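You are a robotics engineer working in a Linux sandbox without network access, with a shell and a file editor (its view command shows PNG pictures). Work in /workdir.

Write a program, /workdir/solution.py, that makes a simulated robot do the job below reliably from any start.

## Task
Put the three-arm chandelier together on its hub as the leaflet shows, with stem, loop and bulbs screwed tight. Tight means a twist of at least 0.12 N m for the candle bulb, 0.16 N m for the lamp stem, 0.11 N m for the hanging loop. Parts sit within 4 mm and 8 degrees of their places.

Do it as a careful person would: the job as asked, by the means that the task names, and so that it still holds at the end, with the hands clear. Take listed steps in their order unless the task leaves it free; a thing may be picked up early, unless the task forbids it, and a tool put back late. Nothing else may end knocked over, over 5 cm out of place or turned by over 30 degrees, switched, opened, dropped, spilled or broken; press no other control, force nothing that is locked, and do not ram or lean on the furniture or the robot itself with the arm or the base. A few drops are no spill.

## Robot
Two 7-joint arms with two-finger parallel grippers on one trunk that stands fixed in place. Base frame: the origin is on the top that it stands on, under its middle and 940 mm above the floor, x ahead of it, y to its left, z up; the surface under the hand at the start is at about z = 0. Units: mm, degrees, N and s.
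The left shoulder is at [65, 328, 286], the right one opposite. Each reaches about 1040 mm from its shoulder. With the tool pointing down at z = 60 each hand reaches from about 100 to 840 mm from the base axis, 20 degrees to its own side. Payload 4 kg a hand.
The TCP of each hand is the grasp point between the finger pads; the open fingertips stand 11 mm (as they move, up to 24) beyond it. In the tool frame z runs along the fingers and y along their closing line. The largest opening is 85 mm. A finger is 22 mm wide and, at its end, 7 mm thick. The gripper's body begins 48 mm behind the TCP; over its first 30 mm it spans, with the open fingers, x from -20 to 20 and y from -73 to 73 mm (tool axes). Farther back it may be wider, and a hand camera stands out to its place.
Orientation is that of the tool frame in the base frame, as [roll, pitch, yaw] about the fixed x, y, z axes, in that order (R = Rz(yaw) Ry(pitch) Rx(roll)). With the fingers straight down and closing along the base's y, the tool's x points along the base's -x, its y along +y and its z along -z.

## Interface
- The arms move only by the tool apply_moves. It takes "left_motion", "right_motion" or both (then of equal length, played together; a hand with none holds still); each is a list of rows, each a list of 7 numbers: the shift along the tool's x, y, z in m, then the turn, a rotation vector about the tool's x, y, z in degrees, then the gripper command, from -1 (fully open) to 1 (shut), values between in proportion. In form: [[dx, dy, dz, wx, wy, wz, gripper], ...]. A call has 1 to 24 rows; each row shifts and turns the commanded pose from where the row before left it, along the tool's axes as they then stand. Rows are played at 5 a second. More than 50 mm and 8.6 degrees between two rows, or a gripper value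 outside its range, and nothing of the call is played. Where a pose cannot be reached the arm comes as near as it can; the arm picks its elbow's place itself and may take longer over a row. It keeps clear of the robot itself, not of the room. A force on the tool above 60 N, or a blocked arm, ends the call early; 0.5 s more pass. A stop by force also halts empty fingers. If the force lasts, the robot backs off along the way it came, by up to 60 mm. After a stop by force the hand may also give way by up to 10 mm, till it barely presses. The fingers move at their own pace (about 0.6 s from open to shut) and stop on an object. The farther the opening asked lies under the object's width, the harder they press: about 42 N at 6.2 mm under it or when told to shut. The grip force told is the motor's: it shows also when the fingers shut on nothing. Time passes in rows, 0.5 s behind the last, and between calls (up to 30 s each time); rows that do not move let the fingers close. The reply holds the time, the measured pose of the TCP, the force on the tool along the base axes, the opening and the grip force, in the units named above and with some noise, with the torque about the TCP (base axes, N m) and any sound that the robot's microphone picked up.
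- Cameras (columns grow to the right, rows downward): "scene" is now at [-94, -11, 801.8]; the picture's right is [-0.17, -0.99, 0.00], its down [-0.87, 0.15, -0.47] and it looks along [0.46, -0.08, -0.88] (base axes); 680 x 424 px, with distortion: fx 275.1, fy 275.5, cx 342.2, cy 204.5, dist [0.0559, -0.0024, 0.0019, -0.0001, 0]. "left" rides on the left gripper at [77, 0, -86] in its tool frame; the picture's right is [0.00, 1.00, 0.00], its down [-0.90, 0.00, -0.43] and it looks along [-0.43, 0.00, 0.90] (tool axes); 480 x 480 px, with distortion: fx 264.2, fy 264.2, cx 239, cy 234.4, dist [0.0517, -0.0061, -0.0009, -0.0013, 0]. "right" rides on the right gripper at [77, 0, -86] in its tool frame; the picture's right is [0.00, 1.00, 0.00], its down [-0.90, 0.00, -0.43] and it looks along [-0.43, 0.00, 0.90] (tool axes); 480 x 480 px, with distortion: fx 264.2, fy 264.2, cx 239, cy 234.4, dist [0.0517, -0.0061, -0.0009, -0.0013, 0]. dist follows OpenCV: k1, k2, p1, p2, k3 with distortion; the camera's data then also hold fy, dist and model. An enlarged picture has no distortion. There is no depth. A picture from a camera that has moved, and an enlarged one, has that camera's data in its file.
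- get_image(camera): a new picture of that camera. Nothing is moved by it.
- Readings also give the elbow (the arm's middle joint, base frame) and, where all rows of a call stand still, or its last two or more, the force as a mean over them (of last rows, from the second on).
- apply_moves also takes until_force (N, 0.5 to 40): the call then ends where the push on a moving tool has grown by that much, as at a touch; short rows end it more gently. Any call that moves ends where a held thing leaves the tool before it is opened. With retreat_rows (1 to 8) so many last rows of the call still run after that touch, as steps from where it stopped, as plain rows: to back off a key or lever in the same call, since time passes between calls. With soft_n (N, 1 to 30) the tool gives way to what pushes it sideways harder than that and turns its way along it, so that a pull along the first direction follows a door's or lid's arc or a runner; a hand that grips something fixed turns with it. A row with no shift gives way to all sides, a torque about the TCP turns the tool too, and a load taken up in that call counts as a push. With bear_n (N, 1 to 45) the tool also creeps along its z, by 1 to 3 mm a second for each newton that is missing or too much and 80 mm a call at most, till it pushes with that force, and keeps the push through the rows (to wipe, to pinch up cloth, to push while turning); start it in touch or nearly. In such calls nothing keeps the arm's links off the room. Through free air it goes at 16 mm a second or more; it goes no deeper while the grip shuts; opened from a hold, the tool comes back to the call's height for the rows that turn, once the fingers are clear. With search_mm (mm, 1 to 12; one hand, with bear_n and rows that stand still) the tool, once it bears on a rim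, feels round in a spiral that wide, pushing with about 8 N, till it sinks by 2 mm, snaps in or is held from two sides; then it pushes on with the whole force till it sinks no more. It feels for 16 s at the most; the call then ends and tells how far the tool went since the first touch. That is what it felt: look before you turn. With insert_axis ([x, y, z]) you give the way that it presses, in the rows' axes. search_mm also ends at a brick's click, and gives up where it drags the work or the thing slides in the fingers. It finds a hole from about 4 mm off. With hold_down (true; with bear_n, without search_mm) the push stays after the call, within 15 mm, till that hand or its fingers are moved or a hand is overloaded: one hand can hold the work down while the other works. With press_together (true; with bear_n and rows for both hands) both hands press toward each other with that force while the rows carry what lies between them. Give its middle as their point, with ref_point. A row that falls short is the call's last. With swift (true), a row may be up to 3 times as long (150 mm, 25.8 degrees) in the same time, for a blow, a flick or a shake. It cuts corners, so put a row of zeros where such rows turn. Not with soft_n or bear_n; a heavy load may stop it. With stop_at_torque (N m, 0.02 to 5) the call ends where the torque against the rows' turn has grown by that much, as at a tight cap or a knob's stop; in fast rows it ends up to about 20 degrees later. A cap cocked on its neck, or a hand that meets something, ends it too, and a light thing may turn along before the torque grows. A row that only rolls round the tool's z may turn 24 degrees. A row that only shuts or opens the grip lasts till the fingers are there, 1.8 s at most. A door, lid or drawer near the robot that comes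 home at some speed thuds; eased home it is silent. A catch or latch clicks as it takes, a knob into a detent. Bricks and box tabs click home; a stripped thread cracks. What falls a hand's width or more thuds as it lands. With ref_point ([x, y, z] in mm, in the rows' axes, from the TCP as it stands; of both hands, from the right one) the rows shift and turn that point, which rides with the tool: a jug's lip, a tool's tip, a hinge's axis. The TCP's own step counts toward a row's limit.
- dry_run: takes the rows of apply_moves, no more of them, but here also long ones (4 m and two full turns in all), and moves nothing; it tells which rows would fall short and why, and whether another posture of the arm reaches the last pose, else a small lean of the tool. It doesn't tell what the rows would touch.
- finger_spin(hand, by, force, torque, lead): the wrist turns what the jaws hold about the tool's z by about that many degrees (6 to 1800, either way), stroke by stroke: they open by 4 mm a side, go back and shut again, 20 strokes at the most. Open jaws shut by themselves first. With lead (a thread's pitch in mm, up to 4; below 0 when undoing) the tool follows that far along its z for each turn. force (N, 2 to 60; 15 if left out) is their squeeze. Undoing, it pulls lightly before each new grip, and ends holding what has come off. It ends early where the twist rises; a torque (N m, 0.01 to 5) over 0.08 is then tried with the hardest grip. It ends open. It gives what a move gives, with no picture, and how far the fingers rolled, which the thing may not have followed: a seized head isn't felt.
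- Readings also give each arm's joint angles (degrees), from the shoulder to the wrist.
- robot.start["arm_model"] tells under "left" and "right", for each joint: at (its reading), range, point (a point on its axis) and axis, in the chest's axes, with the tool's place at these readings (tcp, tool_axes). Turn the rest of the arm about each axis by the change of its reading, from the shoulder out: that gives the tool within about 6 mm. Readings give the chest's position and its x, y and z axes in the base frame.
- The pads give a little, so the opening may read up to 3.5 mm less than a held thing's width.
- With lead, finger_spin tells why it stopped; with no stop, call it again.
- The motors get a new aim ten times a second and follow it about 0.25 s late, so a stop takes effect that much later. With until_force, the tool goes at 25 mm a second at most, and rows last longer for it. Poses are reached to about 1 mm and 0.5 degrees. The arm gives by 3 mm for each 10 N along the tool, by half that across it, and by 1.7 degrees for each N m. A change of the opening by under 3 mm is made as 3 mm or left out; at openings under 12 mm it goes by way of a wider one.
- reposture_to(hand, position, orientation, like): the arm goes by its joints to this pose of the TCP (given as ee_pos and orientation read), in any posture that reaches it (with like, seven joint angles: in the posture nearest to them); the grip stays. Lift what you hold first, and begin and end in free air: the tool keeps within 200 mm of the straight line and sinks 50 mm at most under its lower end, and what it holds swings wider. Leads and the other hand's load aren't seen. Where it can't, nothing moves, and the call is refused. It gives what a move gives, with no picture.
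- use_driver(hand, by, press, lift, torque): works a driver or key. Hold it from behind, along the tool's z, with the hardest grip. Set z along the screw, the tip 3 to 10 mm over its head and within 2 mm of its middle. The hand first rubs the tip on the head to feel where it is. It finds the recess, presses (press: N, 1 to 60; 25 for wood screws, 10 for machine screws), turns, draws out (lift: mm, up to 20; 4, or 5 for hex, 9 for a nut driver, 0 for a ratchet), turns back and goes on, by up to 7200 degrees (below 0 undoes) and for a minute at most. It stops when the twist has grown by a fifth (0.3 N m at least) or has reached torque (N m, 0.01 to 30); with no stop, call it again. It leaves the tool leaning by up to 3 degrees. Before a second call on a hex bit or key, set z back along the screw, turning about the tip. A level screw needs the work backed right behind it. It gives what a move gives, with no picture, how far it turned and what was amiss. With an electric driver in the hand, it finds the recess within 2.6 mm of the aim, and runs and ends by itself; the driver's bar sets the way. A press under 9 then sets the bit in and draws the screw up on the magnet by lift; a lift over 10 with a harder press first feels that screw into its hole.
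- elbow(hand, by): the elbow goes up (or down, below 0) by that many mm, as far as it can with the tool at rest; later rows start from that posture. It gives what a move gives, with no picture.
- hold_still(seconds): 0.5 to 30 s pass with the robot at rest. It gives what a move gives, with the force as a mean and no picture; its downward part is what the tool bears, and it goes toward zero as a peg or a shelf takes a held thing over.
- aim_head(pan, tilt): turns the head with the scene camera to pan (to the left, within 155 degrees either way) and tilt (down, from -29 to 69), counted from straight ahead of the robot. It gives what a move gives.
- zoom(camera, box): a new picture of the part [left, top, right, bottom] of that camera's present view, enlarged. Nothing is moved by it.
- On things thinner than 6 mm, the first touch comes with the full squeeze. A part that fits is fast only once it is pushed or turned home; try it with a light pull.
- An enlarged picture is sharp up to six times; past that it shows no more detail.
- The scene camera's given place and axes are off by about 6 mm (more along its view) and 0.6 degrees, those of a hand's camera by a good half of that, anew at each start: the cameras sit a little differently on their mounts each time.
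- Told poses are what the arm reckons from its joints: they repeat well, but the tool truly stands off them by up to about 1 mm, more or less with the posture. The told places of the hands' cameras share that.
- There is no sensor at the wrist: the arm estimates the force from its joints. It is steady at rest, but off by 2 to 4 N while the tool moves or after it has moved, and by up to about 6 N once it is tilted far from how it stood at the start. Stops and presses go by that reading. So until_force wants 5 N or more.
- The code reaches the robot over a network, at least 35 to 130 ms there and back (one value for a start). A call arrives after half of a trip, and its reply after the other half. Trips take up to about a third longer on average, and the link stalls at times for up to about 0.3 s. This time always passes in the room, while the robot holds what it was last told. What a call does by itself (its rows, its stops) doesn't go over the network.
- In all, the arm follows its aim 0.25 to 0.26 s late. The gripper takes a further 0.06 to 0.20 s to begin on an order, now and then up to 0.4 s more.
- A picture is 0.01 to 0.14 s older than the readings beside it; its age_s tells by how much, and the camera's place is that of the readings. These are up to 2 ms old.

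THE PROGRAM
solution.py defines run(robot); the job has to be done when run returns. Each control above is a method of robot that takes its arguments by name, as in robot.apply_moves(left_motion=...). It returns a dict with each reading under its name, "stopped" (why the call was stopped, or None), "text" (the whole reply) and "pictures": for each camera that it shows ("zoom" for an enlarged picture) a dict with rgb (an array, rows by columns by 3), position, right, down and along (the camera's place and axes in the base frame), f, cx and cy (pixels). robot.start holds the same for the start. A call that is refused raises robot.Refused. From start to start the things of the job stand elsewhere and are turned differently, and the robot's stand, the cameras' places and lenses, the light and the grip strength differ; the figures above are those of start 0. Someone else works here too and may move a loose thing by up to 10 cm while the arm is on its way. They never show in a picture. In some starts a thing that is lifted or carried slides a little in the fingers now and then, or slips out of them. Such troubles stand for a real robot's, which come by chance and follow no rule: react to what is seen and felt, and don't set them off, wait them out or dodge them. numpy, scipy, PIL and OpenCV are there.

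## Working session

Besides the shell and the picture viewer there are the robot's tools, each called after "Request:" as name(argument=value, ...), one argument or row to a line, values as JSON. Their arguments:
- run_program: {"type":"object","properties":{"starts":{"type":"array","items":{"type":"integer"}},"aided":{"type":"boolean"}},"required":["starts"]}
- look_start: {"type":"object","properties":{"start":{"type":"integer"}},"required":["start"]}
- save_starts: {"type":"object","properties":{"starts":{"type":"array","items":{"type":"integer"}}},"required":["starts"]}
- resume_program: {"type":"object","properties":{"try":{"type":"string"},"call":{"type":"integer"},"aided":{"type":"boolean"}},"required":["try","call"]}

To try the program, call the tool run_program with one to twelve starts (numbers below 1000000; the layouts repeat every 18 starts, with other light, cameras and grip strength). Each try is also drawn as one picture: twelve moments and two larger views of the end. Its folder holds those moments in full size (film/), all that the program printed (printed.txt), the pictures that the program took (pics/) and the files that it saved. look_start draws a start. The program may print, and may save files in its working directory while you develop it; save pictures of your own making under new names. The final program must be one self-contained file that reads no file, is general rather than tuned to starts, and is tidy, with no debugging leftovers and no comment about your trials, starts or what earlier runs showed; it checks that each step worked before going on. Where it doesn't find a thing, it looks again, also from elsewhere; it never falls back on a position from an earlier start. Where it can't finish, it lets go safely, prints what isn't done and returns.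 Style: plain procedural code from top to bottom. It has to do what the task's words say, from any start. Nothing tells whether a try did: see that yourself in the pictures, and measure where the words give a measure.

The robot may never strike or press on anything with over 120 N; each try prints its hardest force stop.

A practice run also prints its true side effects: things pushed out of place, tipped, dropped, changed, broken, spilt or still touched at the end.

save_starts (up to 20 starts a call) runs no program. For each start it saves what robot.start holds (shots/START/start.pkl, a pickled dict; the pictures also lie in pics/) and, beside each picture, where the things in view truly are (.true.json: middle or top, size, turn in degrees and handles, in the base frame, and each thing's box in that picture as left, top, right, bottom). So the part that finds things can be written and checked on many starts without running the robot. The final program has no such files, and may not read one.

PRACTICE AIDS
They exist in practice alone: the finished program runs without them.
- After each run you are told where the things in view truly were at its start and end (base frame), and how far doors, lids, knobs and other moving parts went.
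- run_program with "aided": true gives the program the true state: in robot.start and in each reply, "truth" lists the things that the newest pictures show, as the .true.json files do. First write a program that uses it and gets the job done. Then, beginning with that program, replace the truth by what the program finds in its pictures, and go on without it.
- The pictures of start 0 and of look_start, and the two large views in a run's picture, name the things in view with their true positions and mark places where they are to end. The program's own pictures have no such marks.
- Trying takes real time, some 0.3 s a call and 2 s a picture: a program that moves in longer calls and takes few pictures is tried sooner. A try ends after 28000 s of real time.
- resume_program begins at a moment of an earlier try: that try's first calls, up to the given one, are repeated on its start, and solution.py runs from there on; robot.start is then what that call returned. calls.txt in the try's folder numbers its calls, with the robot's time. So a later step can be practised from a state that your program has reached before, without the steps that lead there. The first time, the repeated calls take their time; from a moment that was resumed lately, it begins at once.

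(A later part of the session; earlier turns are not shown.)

Request:
run_program(
  starts=[218,219,220,221,222,223,225,226,228,233,234,244],
)

```text
start 218: the program ran to its end; ended at 1834 s after 1360 calls; force stops 0; side effects: none; picture: runs/041_start218/film.png
truly, at the start (base frame, mm): lamp arm middle [179.0, 266.0, 21.0], turned -131.0 degrees; drip cup middle [161.0, -134.0, 11.0], turned 118.0 degrees; candle sleeve middle [407.0, -242.0, 32.0], turned -43.0 degrees; lamp arm middle [397.0, 215.0, 23.0], turned -130.0 degrees; drip cup middle [248.0, -245.0, 15.0], turned 6.0 degrees; candle sleeve middle [336.0, -213.0, 32.0], turned 46.0 degrees; lamp arm middle [550.0, 248.0, 11.0], turned 99.0 degrees; drip cup middle [481.0, -157.0, 15.0], turned -169.0 degrees; candle sleeve middle [299.0, -130.0, 23.0], turned -123.0 degrees; hub cover middle [215.0, 124.0, 17.0], turned 25.0 degrees; candle bulb middle [250.0, -359.0, 26.0], turned 144.0 degrees; candle bulb middle [305.0, -344.0, 56.0], turned -92.0 degrees; candle bulb middle [512.0, -230.0, 26.0], turned -100.0 degrees; lamp stem middle [467.0, -367.0, 25.0], turned -179.0 degrees; hanging loop middle [367.0, -387.0, 13.0], turned 130.0 degrees; lamp hub middle [357.0, 2.0, 73.0], turned -92.0 degrees
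truly, at the end (base frame, mm): lamp arm middle [386.0, -62.0, 101.0], turned -66.0 degrees; drip cup middle [404.0, -103.0, 98.0], turned 134.0 degrees; candle sleeve middle [404.0, -103.0, 119.0], turned 3.0 degrees; lamp arm middle [397.0, 60.0, 101.0], turned 56.0 degrees; drip cup middle [422.0, 97.0, 98.0], turned 40.0 degrees; candle sleeve middle [422.0, 97.0, 119.0], turned 104.0 degrees; lamp arm middle [287.0, 9.0, 101.0], turned 173.0 degrees; drip cup middle [242.0, 16.0, 98.0], turned 126.0 degrees; candle sleeve middle [243.0, 16.0, 119.0], turned -122.0 degrees; hub cover middle [357.0, 2.0, 98.0], turned 117.0 degrees; candle bulb middle [404.0, -103.0, 173.0], turned 137.0 degrees; candle bulb middle [243.0, 15.0, 173.0], turned 80.0 degrees; candle bulb middle [422.0, 97.0, 173.0], turned 130.0 degrees; lamp stem middle [357.0, 2.0, 162.0], turned 136.0 degrees; hanging loop middle [357.0, 2.0, 233.0], turned 41.0 degrees; mug middle [458.0, 629.0, 47.0], turned 108.0 degrees
truly, parts that move: kettle lid turns from 0 (shut) to 82 (open) degrees: -0 at the start, -0 to -0 on the way, -0 at the end; kettle switch turns from 0 (shut) to 14 (open) degrees: 0 at the start, 0 to 0 on the way, 0 at the end
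Setback: the loop slipped out of the fingers.
Setback: the sleeve has slid in the fingers.
The chandelier is assembled.

start 219: the program ran to its end; ended at 2135 s after 1552 calls; force stops 0; side effects: none; picture: runs/041_start219/film.png
truly, at the start (base frame, mm): lamp arm middle [460.0, -10.0, 16.0], turned 39.0 degrees; drip cup middle [178.0, -146.0, 15.0], turned -102.0 degrees; candle sleeve middle [541.0, -321.0, 23.0], turned 159.0 degrees; lamp arm middle [284.0, 260.0, 19.0], turned 70.0 degrees; drip cup middle [296.0, -133.0, 15.0], turned -164.0 degrees; candle sleeve middle [498.0, -235.0, 32.0], turned -84.0 degrees; lamp arm middle [374.0, 324.0, 22.0], turned -83.0 degrees; drip cup middle [449.0, -174.0, 15.0], turned 163.0 degrees; candle sleeve middle [335.0, -240.0, 32.0], turned 49.0 degrees; hub cover middle [211.0, 260.0, 17.0], turned -4.0 degrees; candle bulb middle [253.0, -228.0, 26.0], turned 27.0 degrees; candle bulb middle [401.0, -359.0, 26.0], turned -141.0 degrees; candle bulb middle [306.0, -325.0, 26.0], turned -155.0 degrees; lamp stem middle [228.0, -317.0, 24.0], turned -30.0 degrees; hanging loop middle [416.0, -299.0, 17.0], turned 47.0 degrees; lamp hub middle [357.0, 2.0, 73.0], turned -92.0 degrees
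truly, at the end (base frame, mm): lamp arm middle [287.0, 8.0, 101.0], turned 174.0 degrees; drip cup middle [405.0, -103.0, 98.0], turned -90.0 degrees; candle sleeve middle [405.0, -103.0, 119.0], turned 34.0 degrees; lamp arm middle [387.0, -62.0, 101.0], turned -66.0 degrees; drip cup middle [422.0, 96.0, 98.0], turned 10.0 degrees; candle sleeve middle [421.0, 96.0, 119.0], turned -23.0 degrees; lamp arm middle [397.0, 59.0, 101.0], turned 56.0 degrees; drip cup middle [242.0, 12.0, 98.0], turned 35.0 degrees; candle sleeve middle [243.0, 12.0, 119.0], turned 96.0 degrees; hub cover middle [357.0, 2.0, 98.0], turned 47.0 degrees; candle bulb middle [243.0, 13.0, 173.0], turned 4.0 degrees; candle bulb middle [422.0, 97.0, 173.0], turned 161.0 degrees; candle bulb middle [405.0, -103.0, 173.0], turned -18.0 degrees; lamp stem middle [357.0, 2.0, 162.0], turned -154.0 degrees; hanging loop middle [357.0, 2.0, 233.0], turned 40.0 degrees; mug middle [458.0, 629.0, 47.0], turned 108.0 degrees
truly, parts that move: kettle lid turns from 0 (shut) to 82 (open) degrees: -0 at the start, -0 to -0 on the way, -0 at the end
Setback: the cover slipped out of the fingers.
Setback: the cover has not fallen onto its seat.
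Setback: the stem had to be put down.
Setback: the cup has slid in the fingers.
The chandelier is assembled.

start 220: the program ran to its end; ended at 1885 s after 1450 calls; force stops 0; side effects: none; picture: runs/041_start220/film.png
truly, at the start (base frame, mm): lamp arm middle [365.0, 170.0, 19.0], turned -169.0 degrees; drip cup middle [216.0, -141.0, 15.0], turned 174.0 degrees; candle sleeve middle [498.0, -155.0, 32.0], turned -21.0 degrees; lamp arm middle [355.0, 410.0, 10.0], turned -20.0 degrees; drip cup middle [539.0, -283.0, 14.0], turned -180.0 degrees; candle sleeve middle [158.0, -275.0, 23.0], turned 66.0 degrees; lamp arm middle [545.0, 174.0, 15.0], turned 177.0 degrees; drip cup middle [436.0, -351.0, 15.0], turned -65.0 degrees; candle sleeve middle [336.0, -102.0, 13.0], turned -4.0 degrees; hub cover middle [271.0, 119.0, 17.0], turned 10.0 degrees; candle bulb middle [278.0, -293.0, 26.0], turned -42.0 degrees; candle bulb middle [342.0, -218.0, 26.0], turned 17.0 degrees; candle bulb middle [378.0, -400.0, 17.0], turned -79.0 degrees; lamp stem middle [533.0, -212.0, 25.0], turned -42.0 degrees; hanging loop middle [335.0, -317.0, 17.0], turned 51.0 degrees; lamp hub middle [357.0, 2.0, 73.0], turned -92.0 degrees
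truly, at the end (base frame, mm): lamp arm middle [290.0, 7.0, 101.0], turned 172.0 degrees; drip cup middle [245.0, 14.0, 98.0], turned 159.0 degrees; candle sleeve middle [430.0, 88.0, 119.0], turned 32.0 degrees; lamp arm middle [386.0, -66.0, 101.0], turned -67.0 degrees; drip cup middle [403.0, -108.0, 98.0], turned 28.0 degrees; candle sleeve middle [245.0, 14.0, 119.0], turned -28.0 degrees; lamp arm middle [402.0, 53.0, 101.0], turned 51.0 degrees; drip cup middle [430.0, 88.0, 98.0], turned -38.0 degrees; candle sleeve middle [403.0, -107.0, 119.0], turned 57.0 degrees; hub cover middle [359.0, -2.0, 98.0], turned 125.0 degrees; candle bulb middle [245.0, 14.0, 173.0], turned 37.0 degrees; candle bulb middle [431.0, 88.0, 173.0], turned 155.0 degrees; candle bulb middle [403.0, -108.0, 173.0], turned 64.0 degrees; lamp stem middle [359.0, -2.0, 162.0], turned 73.0 degrees; hanging loop middle [359.0, -2.0, 233.0], turned 36.0 degrees; mug middle [458.0, 629.0, 47.0], turned 108.0 degrees
truly, parts that move: kettle lid turns from 0 (shut) to 82 (open) degrees: -0 at the start, -0 to -0 on the way, -0 at the end
Setback: the arm slipped out of the fingers.
Setback: the loop has slid in the fingers.
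Setback: the cup does not go onto its seat.
The chandelier is assembled.

start 221: the program ran to its end; ended at 1755 s after 1357 calls; force stops 0; side effects: none; picture: runs/041_start221/film.png
truly, at the start (base frame, mm): lamp arm middle [171.0, 186.0, 13.0], turned 64.0 degrees; drip cup middle [244.0, -272.0, 15.0], turned -68.0 degrees; candle sleeve middle [365.0, -364.0, 32.0], turned -31.0 degrees; lamp arm middle [371.0, 300.0, 60.0], turned -90.0 degrees; drip cup middle [305.0, -172.0, 15.0], turned -65.0 degrees; candle sleeve middle [239.0, -152.0, 32.0], turned -90.0 degrees; lamp arm middle [484.0, 358.0, 18.0], turned 140.0 degrees; drip cup middle [385.0, -141.0, 13.0], turned 169.0 degrees; candle sleeve middle [528.0, -222.0, 32.0], turned 106.0 degrees; hub cover middle [383.0, 146.0, 17.0], turned 75.0 degrees; candle bulb middle [160.0, -139.0, 17.0], turned -164.0 degrees; candle bulb middle [427.0, -352.0, 26.0], turned -173.0 degrees; candle bulb middle [547.0, -304.0, 17.0], turned 155.0 degrees; lamp stem middle [445.0, -241.0, 25.0], turned 150.0 degrees; hanging loop middle [272.0, -364.0, 17.0], turned -135.0 degrees; lamp hub middle [357.0, 2.0, 73.0], turned -92.0 degrees
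truly, at the end (base frame, mm): lamp arm middle [287.0, 5.0, 101.0], turned 177.0 degrees; drip cup middle [406.0, -102.0, 98.0], turned -88.0 degrees; candle sleeve middle [423.0, 96.0, 119.0], turned 14.0 degrees; lamp arm middle [397.0, 59.0, 101.0], turned 54.0 degrees; drip cup middle [423.0, 96.0, 98.0], turned 8.0 degrees; candle sleeve middle [242.0, 8.0, 119.0], turned -41.0 degrees; lamp arm middle [387.0, -62.0, 101.0], turned -66.0 degrees; drip cup middle [242.0, 8.0, 98.0], turned -163.0 degrees; candle sleeve middle [406.0, -102.0, 119.0], turned 111.0 degrees; hub cover middle [357.0, 2.0, 98.0], turned -167.0 degrees; candle bulb middle [424.0, 96.0, 173.0], turned 174.0 degrees; candle bulb middle [405.0, -103.0, 173.0], turned -8.0 degrees; candle bulb middle [242.0, 8.0, 173.0], turned -137.0 degrees; lamp stem middle [357.0, 2.0, 162.0], turned 95.0 degrees; hanging loop middle [357.0, 2.0, 233.0], turned 44.0 degrees; mug middle [458.0, 629.0, 47.0], turned 108.0 degrees
truly, parts that move: kettle lid turns from 0 (shut) to 82 (open) degrees: -0 at the start, -0 to -0 on the way, -0 at the end
Setback: the loop has slid in the fingers.
Setback: the bulb is no longer where it was.
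The chandelier is assembled.

start 222: the program ran to its end; ended at 1810 s after 1405 calls; force stops 0; side effects: none; picture: runs/041_start222/film.png
truly, at the start (base frame, mm): lamp arm middle [148.0, 390.0, 10.0], turned 42.0 degrees; drip cup middle [477.0, -299.0, 15.0], turned -157.0 degrees; candle sleeve middle [177.0, -274.0, 32.0], turned 8.0 degrees; lamp arm middle [374.0, 125.0, 17.0], turned -175.0 degrees; drip cup middle [310.0, -196.0, 15.0], turned -92.0 degrees; candle sleeve middle [242.0, -219.0, 32.0], turned -105.0 degrees; lamp arm middle [365.0, 342.0, 23.0], turned 46.0 degrees; drip cup middle [167.0, -127.0, 11.0], turned 89.0 degrees; candle sleeve middle [242.0, -366.0, 32.0], turned -80.0 degrees; hub cover middle [211.0, 125.0, 15.0], turned 166.0 degrees; candle bulb middle [255.0, -307.0, 26.0], turned 36.0 degrees; candle bulb middle [340.0, -348.0, 34.0], turned -32.0 degrees; candle bulb middle [467.0, -410.0, 17.0], turned -27.0 degrees; lamp stem middle [446.0, -179.0, 25.0], turned 29.0 degrees; hanging loop middle [514.0, -220.0, 17.0], turned 147.0 degrees; lamp hub middle [357.0, 2.0, 73.0], turned -92.0 degrees
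truly, at the end (base frame, mm): lamp arm middle [385.0, -64.0, 101.0], turned -68.0 degrees; drip cup middle [426.0, 93.0, 98.0], turned -118.0 degrees; candle sleeve middle [402.0, -105.0, 119.0], turned -156.0 degrees; lamp arm middle [399.0, 57.0, 101.0], turned 53.0 degrees; drip cup middle [243.0, 12.0, 98.0], turned -11.0 degrees; candle sleeve middle [243.0, 12.0, 119.0], turned 60.0 degrees; lamp arm middle [288.0, 7.0, 101.0], turned 174.0 degrees; drip cup middle [402.0, -105.0, 98.0], turned 64.0 degrees; candle sleeve middle [427.0, 93.0, 119.0], turned -40.0 degrees; hub cover middle [357.0, 0.0, 98.0], turned 146.0 degrees; candle bulb middle [243.0, 11.0, 173.0], turned 83.0 degrees; candle bulb middle [402.0, -105.0, 173.0], turned 94.0 degrees; candle bulb middle [426.0, 93.0, 173.0], turned -92.0 degrees; lamp stem middle [358.0, 1.0, 162.0], turned 105.0 degrees; hanging loop middle [358.0, 1.0, 233.0], turned 38.0 degrees; mug middle [458.0, 629.0, 47.0], turned 108.0 degrees
truly, parts that move: kettle lid turns from 0 (shut) to 82 (open) degrees: -0 at the start, -0 to -0 on the way, -0 at the end
Setback: the cup slipped out of the fingers.
The chandelier is assembled.

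start 223: the program ran to its end; ended at 574 s after 2113 calls; force stops 0; side effects: pl cover is still touched; picture: runs/041_start223/film.png
truly, at the start (base frame, mm): lamp arm middle [323.0, 224.0, 19.0], turned -10.0 degrees; drip cup middle [219.0, -153.0, 15.0], turned 93.0 degrees; candle sleeve middle [393.0, -275.0, 32.0], turned 131.0 degrees; lamp arm middle [137.0, 365.0, 13.0], turned -63.0 degrees; drip cup middle [399.0, -143.0, 14.0], turned 97.0 degrees; candle sleeve middle [472.0, -111.0, 13.0], turned -178.0 degrees; lamp arm middle [439.0, 175.0, 19.0], turned 58.0 degrees; drip cup middle [335.0, -266.0, 15.0], turned -179.0 degrees; candle sleeve middle [556.0, -255.0, 13.0], turned -92.0 degrees; hub cover middle [201.0, 214.0, 17.0], turned 96.0 degrees; candle bulb middle [136.0, -253.0, 17.0], turned 132.0 degrees; candle bulb middle [466.0, -312.0, 26.0], turned 122.0 degrees; candle bulb middle [516.0, -123.0, 17.0], turned 152.0 degrees; lamp stem middle [349.0, -397.0, 17.0], turned -94.0 degrees; hanging loop middle [530.0, -311.0, 13.0], turned -134.0 degrees; lamp hub middle [357.0, 2.0, 73.0], turned -92.0 degrees
truly, at the end (base frame, mm): lamp arm middle [286.0, 5.0, 100.0], turned 177.0 degrees; drip cup middle [219.0, -153.0, 15.0], turned 93.0 degrees; candle sleeve middle [393.0, -275.0, 32.0], turned 131.0 degrees; lamp arm middle [389.0, -61.0, 100.0], turned -63.0 degrees; drip cup middle [399.0, -143.0, 14.0], turned 97.0 degrees; candle sleeve middle [472.0, -111.0, 13.0], turned -178.0 degrees; lamp arm middle [395.0, 62.0, 100.0], turned 57.0 degrees; drip cup middle [335.0, -266.0, 15.0], turned -179.0 degrees; candle sleeve middle [556.0, -255.0, 13.0], turned -92.0 degrees; hub cover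 middle [356.0, -92.0, 277.0], turned 45.0 degrees; candle bulb middle [136.0, -253.0, 17.0], turned 132.0 degrees; candle bulb middle [466.0, -312.0, 26.0], turned 122.0 degrees; candle bulb middle [516.0, -123.0, 17.0], turned 152.0 degrees; lamp stem middle [349.0, -397.0, 17.0], turned -94.0 degrees; hanging loop middle [530.0, -311.0, 13.0], turned -134.0 degrees; lamp hub middle [357.0, 2.0, 73.0], turned -93.0 degrees
truly, parts that move: kettle lid turns from 0 (shut) to 82 (open) degrees: -0 at the start, -0 to -0 on the way, -0 at the end
Setback: the right arm did not arrive: it fell short.
Setback: the right arm did not arrive: it fell short.
Setback: the right arm did not arrive: it fell short.
Setback: there is no room to put the cover down.
Setback: there is no room to put the cover down.
Setback: there is no room to put the cover down.
Setback: there is no room to put the cover down.
Setback: there is no room to put the cover down.
Setback: there is no room to put the cover down.
Setback: there is no room to put the cover down.
Setback: there is no room to put the cover down.
Setback: there is no room to put the cover down.
Setback: there is no room to put the cover down.
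Setback: there is no room to put the cover down.
Setback: there is no room to put the cover down.
Setback: there is no room to put the cover down.
Setback: there is no room to put the cover down.
Not done, these parts are not fitted: cover, stem, loop, cup, cup, cup, sleeve, sleeve, sleeve, bulb, bulb, bulb.

start 225: the program ran to its end; ended at 2222 s after 1905 calls; force stops 0; side effects: none; picture: runs/041_start225/film.png
truly, at the start (base frame, mm): lamp arm middle [202.0, 141.0, 19.0], turned 121.0 degrees; drip cup middle [201.0, -335.0, 15.0], turned 101.0 degrees; lamp arm middle [334.0, 108.0, 19.0], turned 144.0 degrees; drip cup middle [459.0, -464.0, 15.0], turned 87.0 degrees; candle sleeve middle [342.0, -354.0, 32.0], turned -24.0 degrees; lamp arm middle [190.0, 203.0, 19.0], turned -71.0 degrees; drip cup middle [398.0, -280.0, 15.0], turned -5.0 degrees; candle sleeve middle [265.0, -383.0, 32.0], turned 165.0 degrees; hub cover middle [530.0, 18.0, 17.0], turned -173.0 degrees; candle bulb middle [249.0, -470.0, 26.0], turned 122.0 degrees; candle bulb middle [397.0, -409.0, 26.0], turned 103.0 degrees; candle bulb middle [275.0, -284.0, 26.0], turned 7.0 degrees; lamp stem middle [448.0, -194.0, 16.0], turned -59.0 degrees; hanging loop middle [524.0, -441.0, 16.0], turned -132.0 degrees; kettle lid middle [733.0, 384.0, 214.0], turned to -0.0 degrees (shut 0.0, open 82.0); tumbler middle [482.0, 358.0, 46.0], turned -92.0 degrees
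truly, at the end (base frame, mm): lamp arm middle [387.0, -161.0, 101.0], turned -66.0 degrees; drip cup middle [421.0, -3.0, 98.0], turned -39.0 degrees; candle sleeve middle [422.0, -3.0, 119.0], turned -29.0 degrees; lamp arm middle [396.0, -40.0, 101.0], turned 55.0 degrees; drip cup middle [405.0, -202.0, 98.0], turned -23.0 degrees; candle sleeve middle [242.0, -93.0, 119.0], turned 30.0 degrees; lamp arm middle [287.0, -96.0, 101.0], turned 178.0 degrees; drip cup middle [242.0, -94.0, 98.0], turned -3.0 degrees; candle sleeve middle [405.0, -202.0, 119.0], turned 55.0 degrees; hub cover middle [357.0, -97.0, 98.0], turned -173.0 degrees; candle bulb middle [421.0, -3.0, 173.0], turned -128.0 degrees; candle bulb middle [405.0, -202.0, 173.0], turned 178.0 degrees; candle bulb middle [242.0, -94.0, 173.0], turned 26.0 degrees; lamp stem middle [357.0, -98.0, 162.0], turned -134.0 degrees; hanging loop middle [357.0, -98.0, 233.0], turned 39.0 degrees; mug middle [458.0, 529.0, 47.0], turned 108.0 degrees
truly, parts that move: kettle lid turns from 0 (shut) to 82 (open) degrees: -0 at the start, -0 to -0 on the way, -0 at the end; kettle switch turns from 0 (shut) to 14 (open) degrees: 0 at the start, 0 to 0 on the way, 0 at the end
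Setback: the cover has slid in the fingers.
Setback: the cover slipped out of the fingers.
Setback: the cover has not fallen onto its seat.
Setback: the hands cannot meet at the cover.
Setback: the hands cannot meet at the cover.
Setback: the hands cannot meet at the cover.
Setback: the cover had to be put down.
Setback: the cover has slid in the fingers.
Setback: the bulb has slid in the fingers.
The chandelier is assembled.

start 226: the program ran to its end; ended at 1885 s after 1326 calls; force stops 0; side effects: none; picture: runs/041_start226/film.png
truly, at the start (base frame, mm): lamp arm middle [110.0, 240.0, 10.0], turned -76.0 degrees; drip cup middle [227.0, -229.0, 12.0], turned -26.0 degrees; candle sleeve middle [201.0, -298.0, 32.0], turned -71.0 degrees; lamp arm middle [583.0, 55.0, 13.0], turned 143.0 degrees; drip cup middle [330.0, -314.0, 15.0], turned 81.0 degrees; candle sleeve middle [558.0, -318.0, 13.0], turned -93.0 degrees; lamp arm middle [481.0, 254.0, 19.0], turned 179.0 degrees; drip cup middle [410.0, -358.0, 15.0], turned 132.0 degrees; hub cover middle [404.0, 149.0, 17.0], turned -88.0 degrees; candle bulb middle [219.0, -381.0, 26.0], turned -82.0 degrees; candle bulb middle [209.0, -466.0, 52.0], turned 128.0 degrees; candle bulb middle [401.0, -261.0, 26.0], turned -41.0 degrees; lamp stem middle [442.0, -448.0, 25.0], turned -10.0 degrees; hanging loop middle [512.0, -415.0, 17.0], turned -136.0 degrees; lamp hub middle [357.0, -98.0, 73.0], turned -92.0 degrees; tumbler middle [482.0, 358.0, 46.0], turned -92.0 degrees
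truly, at the end (base frame, mm): lamp arm middle [388.0, -161.0, 101.0], turned -64.0 degrees; drip cup middle [242.0, -88.0, 98.0], turned 122.0 degrees; candle sleeve middle [422.0, -4.0, 119.0], turned -130.0 degrees; lamp arm middle [287.0, -93.0, 101.0], turned 175.0 degrees; drip cup middle [422.0, -4.0, 98.0], turned 70.0 degrees; candle sleeve middle [407.0, -202.0, 119.0], turned -68.0 degrees; lamp arm middle [397.0, -41.0, 101.0], turned 55.0 degrees; drip cup middle [407.0, -202.0, 98.0], turned -119.0 degrees; candle sleeve middle [243.0, -89.0, 119.0], turned 123.0 degrees; hub cover middle [357.0, -98.0, 98.0], turned 60.0 degrees; candle bulb middle [242.0, -89.0, 173.0], turned 56.0 degrees; candle bulb middle [423.0, -4.0, 173.0], turned -72.0 degrees; candle bulb middle [407.0, -202.0, 173.0], turned 99.0 degrees; lamp stem middle [357.0, -98.0, 162.0], turned 26.0 degrees; hanging loop middle [357.0, -98.0, 233.0], turned 33.0 degrees; mug middle [458.0, 529.0, 47.0], turned 108.0 degrees
truly, parts that move: kettle lid turns from 0 (shut) to 82 (open) degrees: -0 at the start, -0 to -0 on the way, -0 at the end
The chandelier is assembled.

start 228: the program ran to its end; ended at 2166 s after 1707 calls; force stops 0; side effects: none; picture: runs/041_start228/film.png
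truly, at the start (base frame, mm): lamp arm middle [352.0, 298.0, 19.0], turned 109.0 degrees; drip cup middle [191.0, -138.0, 14.0], turned 138.0 degrees; candle sleeve middle [176.0, -281.0, 32.0], turned 163.0 degrees; lamp arm middle [468.0, 232.0, 19.0], turned 100.0 degrees; drip cup middle [282.0, -214.0, 15.0], turned 15.0 degrees; candle sleeve middle [270.0, -101.0, 13.0], turned 178.0 degrees; lamp arm middle [598.0, 207.0, 12.0], turned 125.0 degrees; drip cup middle [422.0, -178.0, 15.0], turned 68.0 degrees; candle sleeve middle [525.0, -249.0, 32.0], turned -18.0 degrees; hub cover middle [193.0, 193.0, 17.0], turned 165.0 degrees; candle bulb middle [265.0, -373.0, 26.0], turned 37.0 degrees; candle bulb middle [439.0, -369.0, 26.0], turned -84.0 degrees; candle bulb middle [355.0, -346.0, 26.0], turned -40.0 degrees; lamp stem middle [528.0, -319.0, 25.0], turned -70.0 degrees; hanging loop middle [178.0, -368.0, 15.0], turned 50.0 degrees; lamp hub middle [357.0, 2.0, 73.0], turned -92.0 degrees
truly, at the end (base frame, mm): lamp arm middle [387.0, -62.0, 101.0], turned -66.0 degrees; drip cup middle [423.0, 96.0, 98.0], turned -90.0 degrees; candle sleeve middle [405.0, -102.0, 119.0], turned 138.0 degrees; lamp arm middle [287.0, 7.0, 101.0], turned 175.0 degrees; drip cup middle [405.0, -102.0, 98.0], turned 82.0 degrees; candle sleeve middle [423.0, 96.0, 119.0], turned -1.0 degrees; lamp arm middle [397.0, 59.0, 101.0], turned 54.0 degrees; drip cup middle [242.0, 10.0, 98.0], turned 124.0 degrees; candle sleeve middle [242.0, 11.0, 119.0], turned 6.0 degrees; hub cover middle [357.0, 2.0, 98.0], turned 122.0 degrees; candle bulb middle [423.0, 96.0, 173.0], turned 171.0 degrees; candle bulb middle [242.0, 11.0, 173.0], turned 69.0 degrees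; candle bulb middle [405.0, -103.0, 173.0], turned 129.0 degrees; lamp stem middle [357.0, 2.0, 162.0], turned 96.0 degrees; hanging loop middle [357.0, 2.0, 233.0], turned 131.0 degrees; mug middle [458.0, 629.0, 47.0], turned 108.0 degrees
truly, parts that move: kettle lid turns from 0 (shut) to 82 (open) degrees: -0 at the start, -0 to -0 on the way, -0 at the end
Setback: the cover slipped out of the fingers.
Setback: the loop has to be gripped in another way.
Setback: the loop had to be put down.
Setback: the fingers missed the cup.
Setback: the sleeve has slid in the fingers.
Setback: the bulb had to be put down.
The chandelier is assembled.

start 233: the program ran to its end; ended at 1851 s after 1291 calls; force stops 0; side effects: none; picture: runs/041_start233/film.png
truly, at the start (base frame, mm): lamp arm middle [100.0, 290.0, 14.0], turned -120.0 degrees; drip cup middle [177.0, -180.0, 12.0], turned 41.0 degrees; lamp arm middle [271.0, 64.0, 17.0], turned 8.0 degrees; drip cup middle [260.0, -246.0, 15.0], turned -92.0 degrees; candle sleeve middle [437.0, -187.0, 23.0], turned -117.0 degrees; lamp arm middle [335.0, 191.0, 21.0], turned 68.0 degrees; drip cup middle [473.0, -357.0, 15.0], turned 158.0 degrees; candle sleeve middle [313.0, -342.0, 32.0], turned -48.0 degrees; hub cover middle [146.0, 100.0, 17.0], turned 50.0 degrees; candle bulb middle [171.0, -249.0, 26.0], turned -8.0 degrees; candle bulb middle [302.0, -229.0, 26.0], turned 162.0 degrees; candle bulb middle [177.0, -316.0, 26.0], turned 55.0 degrees; lamp stem middle [445.0, -299.0, 25.0], turned -97.0 degrees; hanging loop middle [356.0, -447.0, 10.0], turned 87.0 degrees; kettle lid middle [683.0, 434.0, 214.0], turned to -0.0 degrees (shut 0.0, open 82.0); lamp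 hub middle [307.0, -48.0, 73.0], turned -92.0 degrees
truly, at the end (base frame, mm): lamp arm middle [339.0, -111.0, 101.0], turned -64.0 degrees; drip cup middle [372.0, 47.0, 98.0], turned -159.0 degrees; candle sleeve middle [372.0, 47.0, 119.0], turned 59.0 degrees; lamp arm middle [346.0, 10.0, 101.0], turned 56.0 degrees; drip cup middle [358.0, -151.0, 98.0], turned -62.0 degrees; candle sleeve middle [193.0, -43.0, 119.0], turned -67.0 degrees; lamp arm middle [238.0, -45.0, 101.0], turned 177.0 degrees; drip cup middle [193.0, -43.0, 98.0], turned 52.0 degrees; candle sleeve middle [359.0, -151.0, 119.0], turned 2.0 degrees; hub cover middle [308.0, -48.0, 98.0], turned 100.0 degrees; candle bulb middle [359.0, -151.0, 173.0], turned 166.0 degrees; candle bulb middle [193.0, -43.0, 173.0], turned -49.0 degrees; candle bulb middle [372.0, 47.0, 173.0], turned -141.0 degrees; lamp stem middle [308.0, -48.0, 162.0], turned 131.0 degrees; hanging loop middle [308.0, -48.0, 233.0], turned 37.0 degrees; mug middle [408.0, 579.0, 47.0], turned 108.0 degrees
truly, parts that move: kettle lid turns from 0 (shut) to 82 (open) degrees: -0 at the start, -0 to -0 on the way, -0 at the end
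The chandelier is assembled.

start 234: the program ran to its end; ended at 1942 s after 1476 calls; force stops 0; side effects: none; picture: runs/041_start234/film.png
truly, at the start (base frame, mm): lamp arm middle [188.0, 143.0, 14.0], turned 137.0 degrees; drip cup middle [164.0, -206.0, 12.0], turned 111.0 degrees; candle sleeve middle [171.0, -390.0, 23.0], turned -168.0 degrees; lamp arm middle [343.0, 225.0, 23.0], turned 49.0 degrees; drip cup middle [310.0, -196.0, 15.0], turned -92.0 degrees; candle sleeve middle [274.0, -131.0, 23.0], turned 148.0 degrees; lamp arm middle [601.0, 117.0, 10.0], turned 123.0 degrees; drip cup middle [389.0, -137.0, 12.0], turned 137.0 degrees; candle sleeve middle [557.0, -233.0, 13.0], turned -92.0 degrees; hub cover middle [421.0, 310.0, 17.0], turned -9.0 degrees; candle bulb middle [420.0, -244.0, 26.0], turned -120.0 degrees; candle bulb middle [297.0, -286.0, 26.0], turned 94.0 degrees; candle bulb middle [504.0, -347.0, 26.0], turned -72.0 degrees; lamp stem middle [497.0, -161.0, 25.0], turned 115.0 degrees; hanging loop middle [441.0, -305.0, 17.0], turned -101.0 degrees; lamp hub middle [357.0, 2.0, 73.0], turned -92.0 degrees
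truly, at the end (base frame, mm): lamp arm middle [287.0, 5.0, 101.0], turned 177.0 degrees; drip cup middle [243.0, 8.0, 98.0], turned 32.0 degrees; candle sleeve middle [243.0, 8.0, 119.0], turned 74.0 degrees; lamp arm middle [397.0, 60.0, 101.0], turned 55.0 degrees; drip cup middle [423.0, 97.0, 98.0], turned -77.0 degrees; candle sleeve middle [423.0, 96.0, 119.0], turned -162.0 degrees; lamp arm middle [389.0, -60.0, 101.0], turned -63.0 degrees; drip cup middle [409.0, -100.0, 98.0], turned 3.0 degrees; candle sleeve middle [410.0, -101.0, 119.0], turned -128.0 degrees; hub cover middle [358.0, 2.0, 98.0], turned 131.0 degrees; candle bulb middle [242.0, 8.0, 173.0], turned -5.0 degrees; candle bulb middle [410.0, -100.0, 173.0], turned -9.0 degrees; candle bulb middle [423.0, 97.0, 173.0], turned -166.0 degrees; lamp stem middle [357.0, 2.0, 162.0], turned 88.0 degrees; hanging loop middle [357.0, 2.0, 233.0], turned 29.0 degrees; mug middle [458.0, 629.0, 47.0], turned 108.0 degrees
truly, parts that move: kettle lid turns from 0 (shut) to 82 (open) degrees: -0 at the start, -0 to -0 on the way, -0 at the end
Setback: the fingers missed the arm.
Setback: the arm has slid in the fingers.
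Setback: the fingers missed the cup.
The chandelier is assembled.

start 244: the program ran to its end; ended at 1883 s after 1370 calls; force stops 0; side effects: none; picture: runs/041_start244/film.png
truly, at the start (base frame, mm): lamp arm middle [110.0, 240.0, 10.0], turned -76.0 degrees; drip cup middle [227.0, -229.0, 12.0], turned -26.0 degrees; candle sleeve middle [201.0, -298.0, 32.0], turned -71.0 degrees; lamp arm middle [583.0, 55.0, 13.0], turned 143.0 degrees; drip cup middle [330.0, -314.0, 15.0], turned 81.0 degrees; candle sleeve middle [558.0, -318.0, 13.0], turned -93.0 degrees; lamp arm middle [481.0, 254.0, 19.0], turned 179.0 degrees; drip cup middle [410.0, -358.0, 15.0], turned 132.0 degrees; hub cover middle [404.0, 149.0, 17.0], turned -88.0 degrees; candle bulb middle [219.0, -381.0, 26.0], turned -82.0 degrees; candle bulb middle [209.0, -466.0, 52.0], turned 128.0 degrees; candle bulb middle [401.0, -261.0, 26.0], turned -41.0 degrees; lamp stem middle [442.0, -448.0, 25.0], turned -10.0 degrees; hanging loop middle [512.0, -415.0, 17.0], turned -136.0 degrees; lamp hub middle [357.0, -98.0, 73.0], turned -92.0 degrees; lamp arm board middle [367.0, 155.0, 20.0], turned -92.0 degrees
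truly, at the end (base frame, mm): lamp arm middle [386.0, -161.0, 101.0], turned -65.0 degrees; drip cup middle [243.0, -85.0, 98.0], turned 113.0 degrees; candle sleeve middle [420.0, -3.0, 119.0], turned -130.0 degrees; lamp arm middle [287.0, -91.0, 101.0], turned 173.0 degrees; drip cup middle [420.0, -3.0, 98.0], turned 42.0 degrees; candle sleeve middle [405.0, -201.0, 119.0], turned -69.0 degrees; lamp arm middle [395.0, -40.0, 101.0], turned 55.0 degrees; drip cup middle [406.0, -201.0, 98.0], turned 34.0 degrees; candle sleeve middle [242.0, -85.0, 119.0], turned 122.0 degrees; hub cover middle [357.0, -98.0, 98.0], turned 97.0 degrees; candle bulb middle [242.0, -85.0, 173.0], turned 54.0 degrees; candle bulb middle [421.0, -3.0, 173.0], turned -69.0 degrees; candle bulb middle [406.0, -202.0, 173.0], turned 122.0 degrees; lamp stem middle [356.0, -98.0, 162.0], turned 20.0 degrees; hanging loop middle [356.0, -98.0, 233.0], turned 35.0 degrees; mug middle [458.0, 529.0, 47.0], turned 108.0 degrees
truly, parts that move: kettle lid turns from 0 (shut) to 82 (open) degrees: -0 at the start, -0 to -0 on the way, -0 at the end
Setback: the arm has slid in the fingers.
Setback: the sleeve has slid in the fingers.
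The chandelier is assembled.
```

```bash
cd /workdir && wc -l src/*.py && cat runs/041_start223/printed.txt | tail -50
```

```text
   75 src/00_head.py
   55 src/10_shapes.py
  184 src/12_solid.py
   53 src/14_hand.py
  147 src/20_fit.py
  173 src/22_match.py
  206 src/30_robot.py
  200 src/40_grips.py
  109 src/50_moves.py
  157 src/55_survey.py
  236 src/60_pick.py
  182 src/70_mount.py
   39 src/90_run.py
 1816 total
Setback: the right arm did not arrive: it fell short.
Setback: the right arm did not arrive: it fell short.
Setback: the right arm did not arrive: it fell short.
Setback: there is no room to put the cover down.
Setback: there is no room to put the cover down.
Setback: there is no room to put the cover down.
Setback: there is no room to put the cover down.
Setback: there is no room to put the cover down.
Setback: there is no room to put the cover down.
Setback: there is no room to put the cover down.
Setback: there is no room to put the cover down.
Setback: there is no room to put the cover down.
Setback: there is no room to put the cover down.
Setback: there is no room to put the cover down.
Setback: there is no room to put the cover down.
Setback: there is no room to put the cover down.
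Setback: there is no room to put the cover down.
Not done, these parts are not fitted: cover, stem, loop, cup, cup, cup, sleeve, sleeve, sleeve, bulb, bulb, bulb.
```

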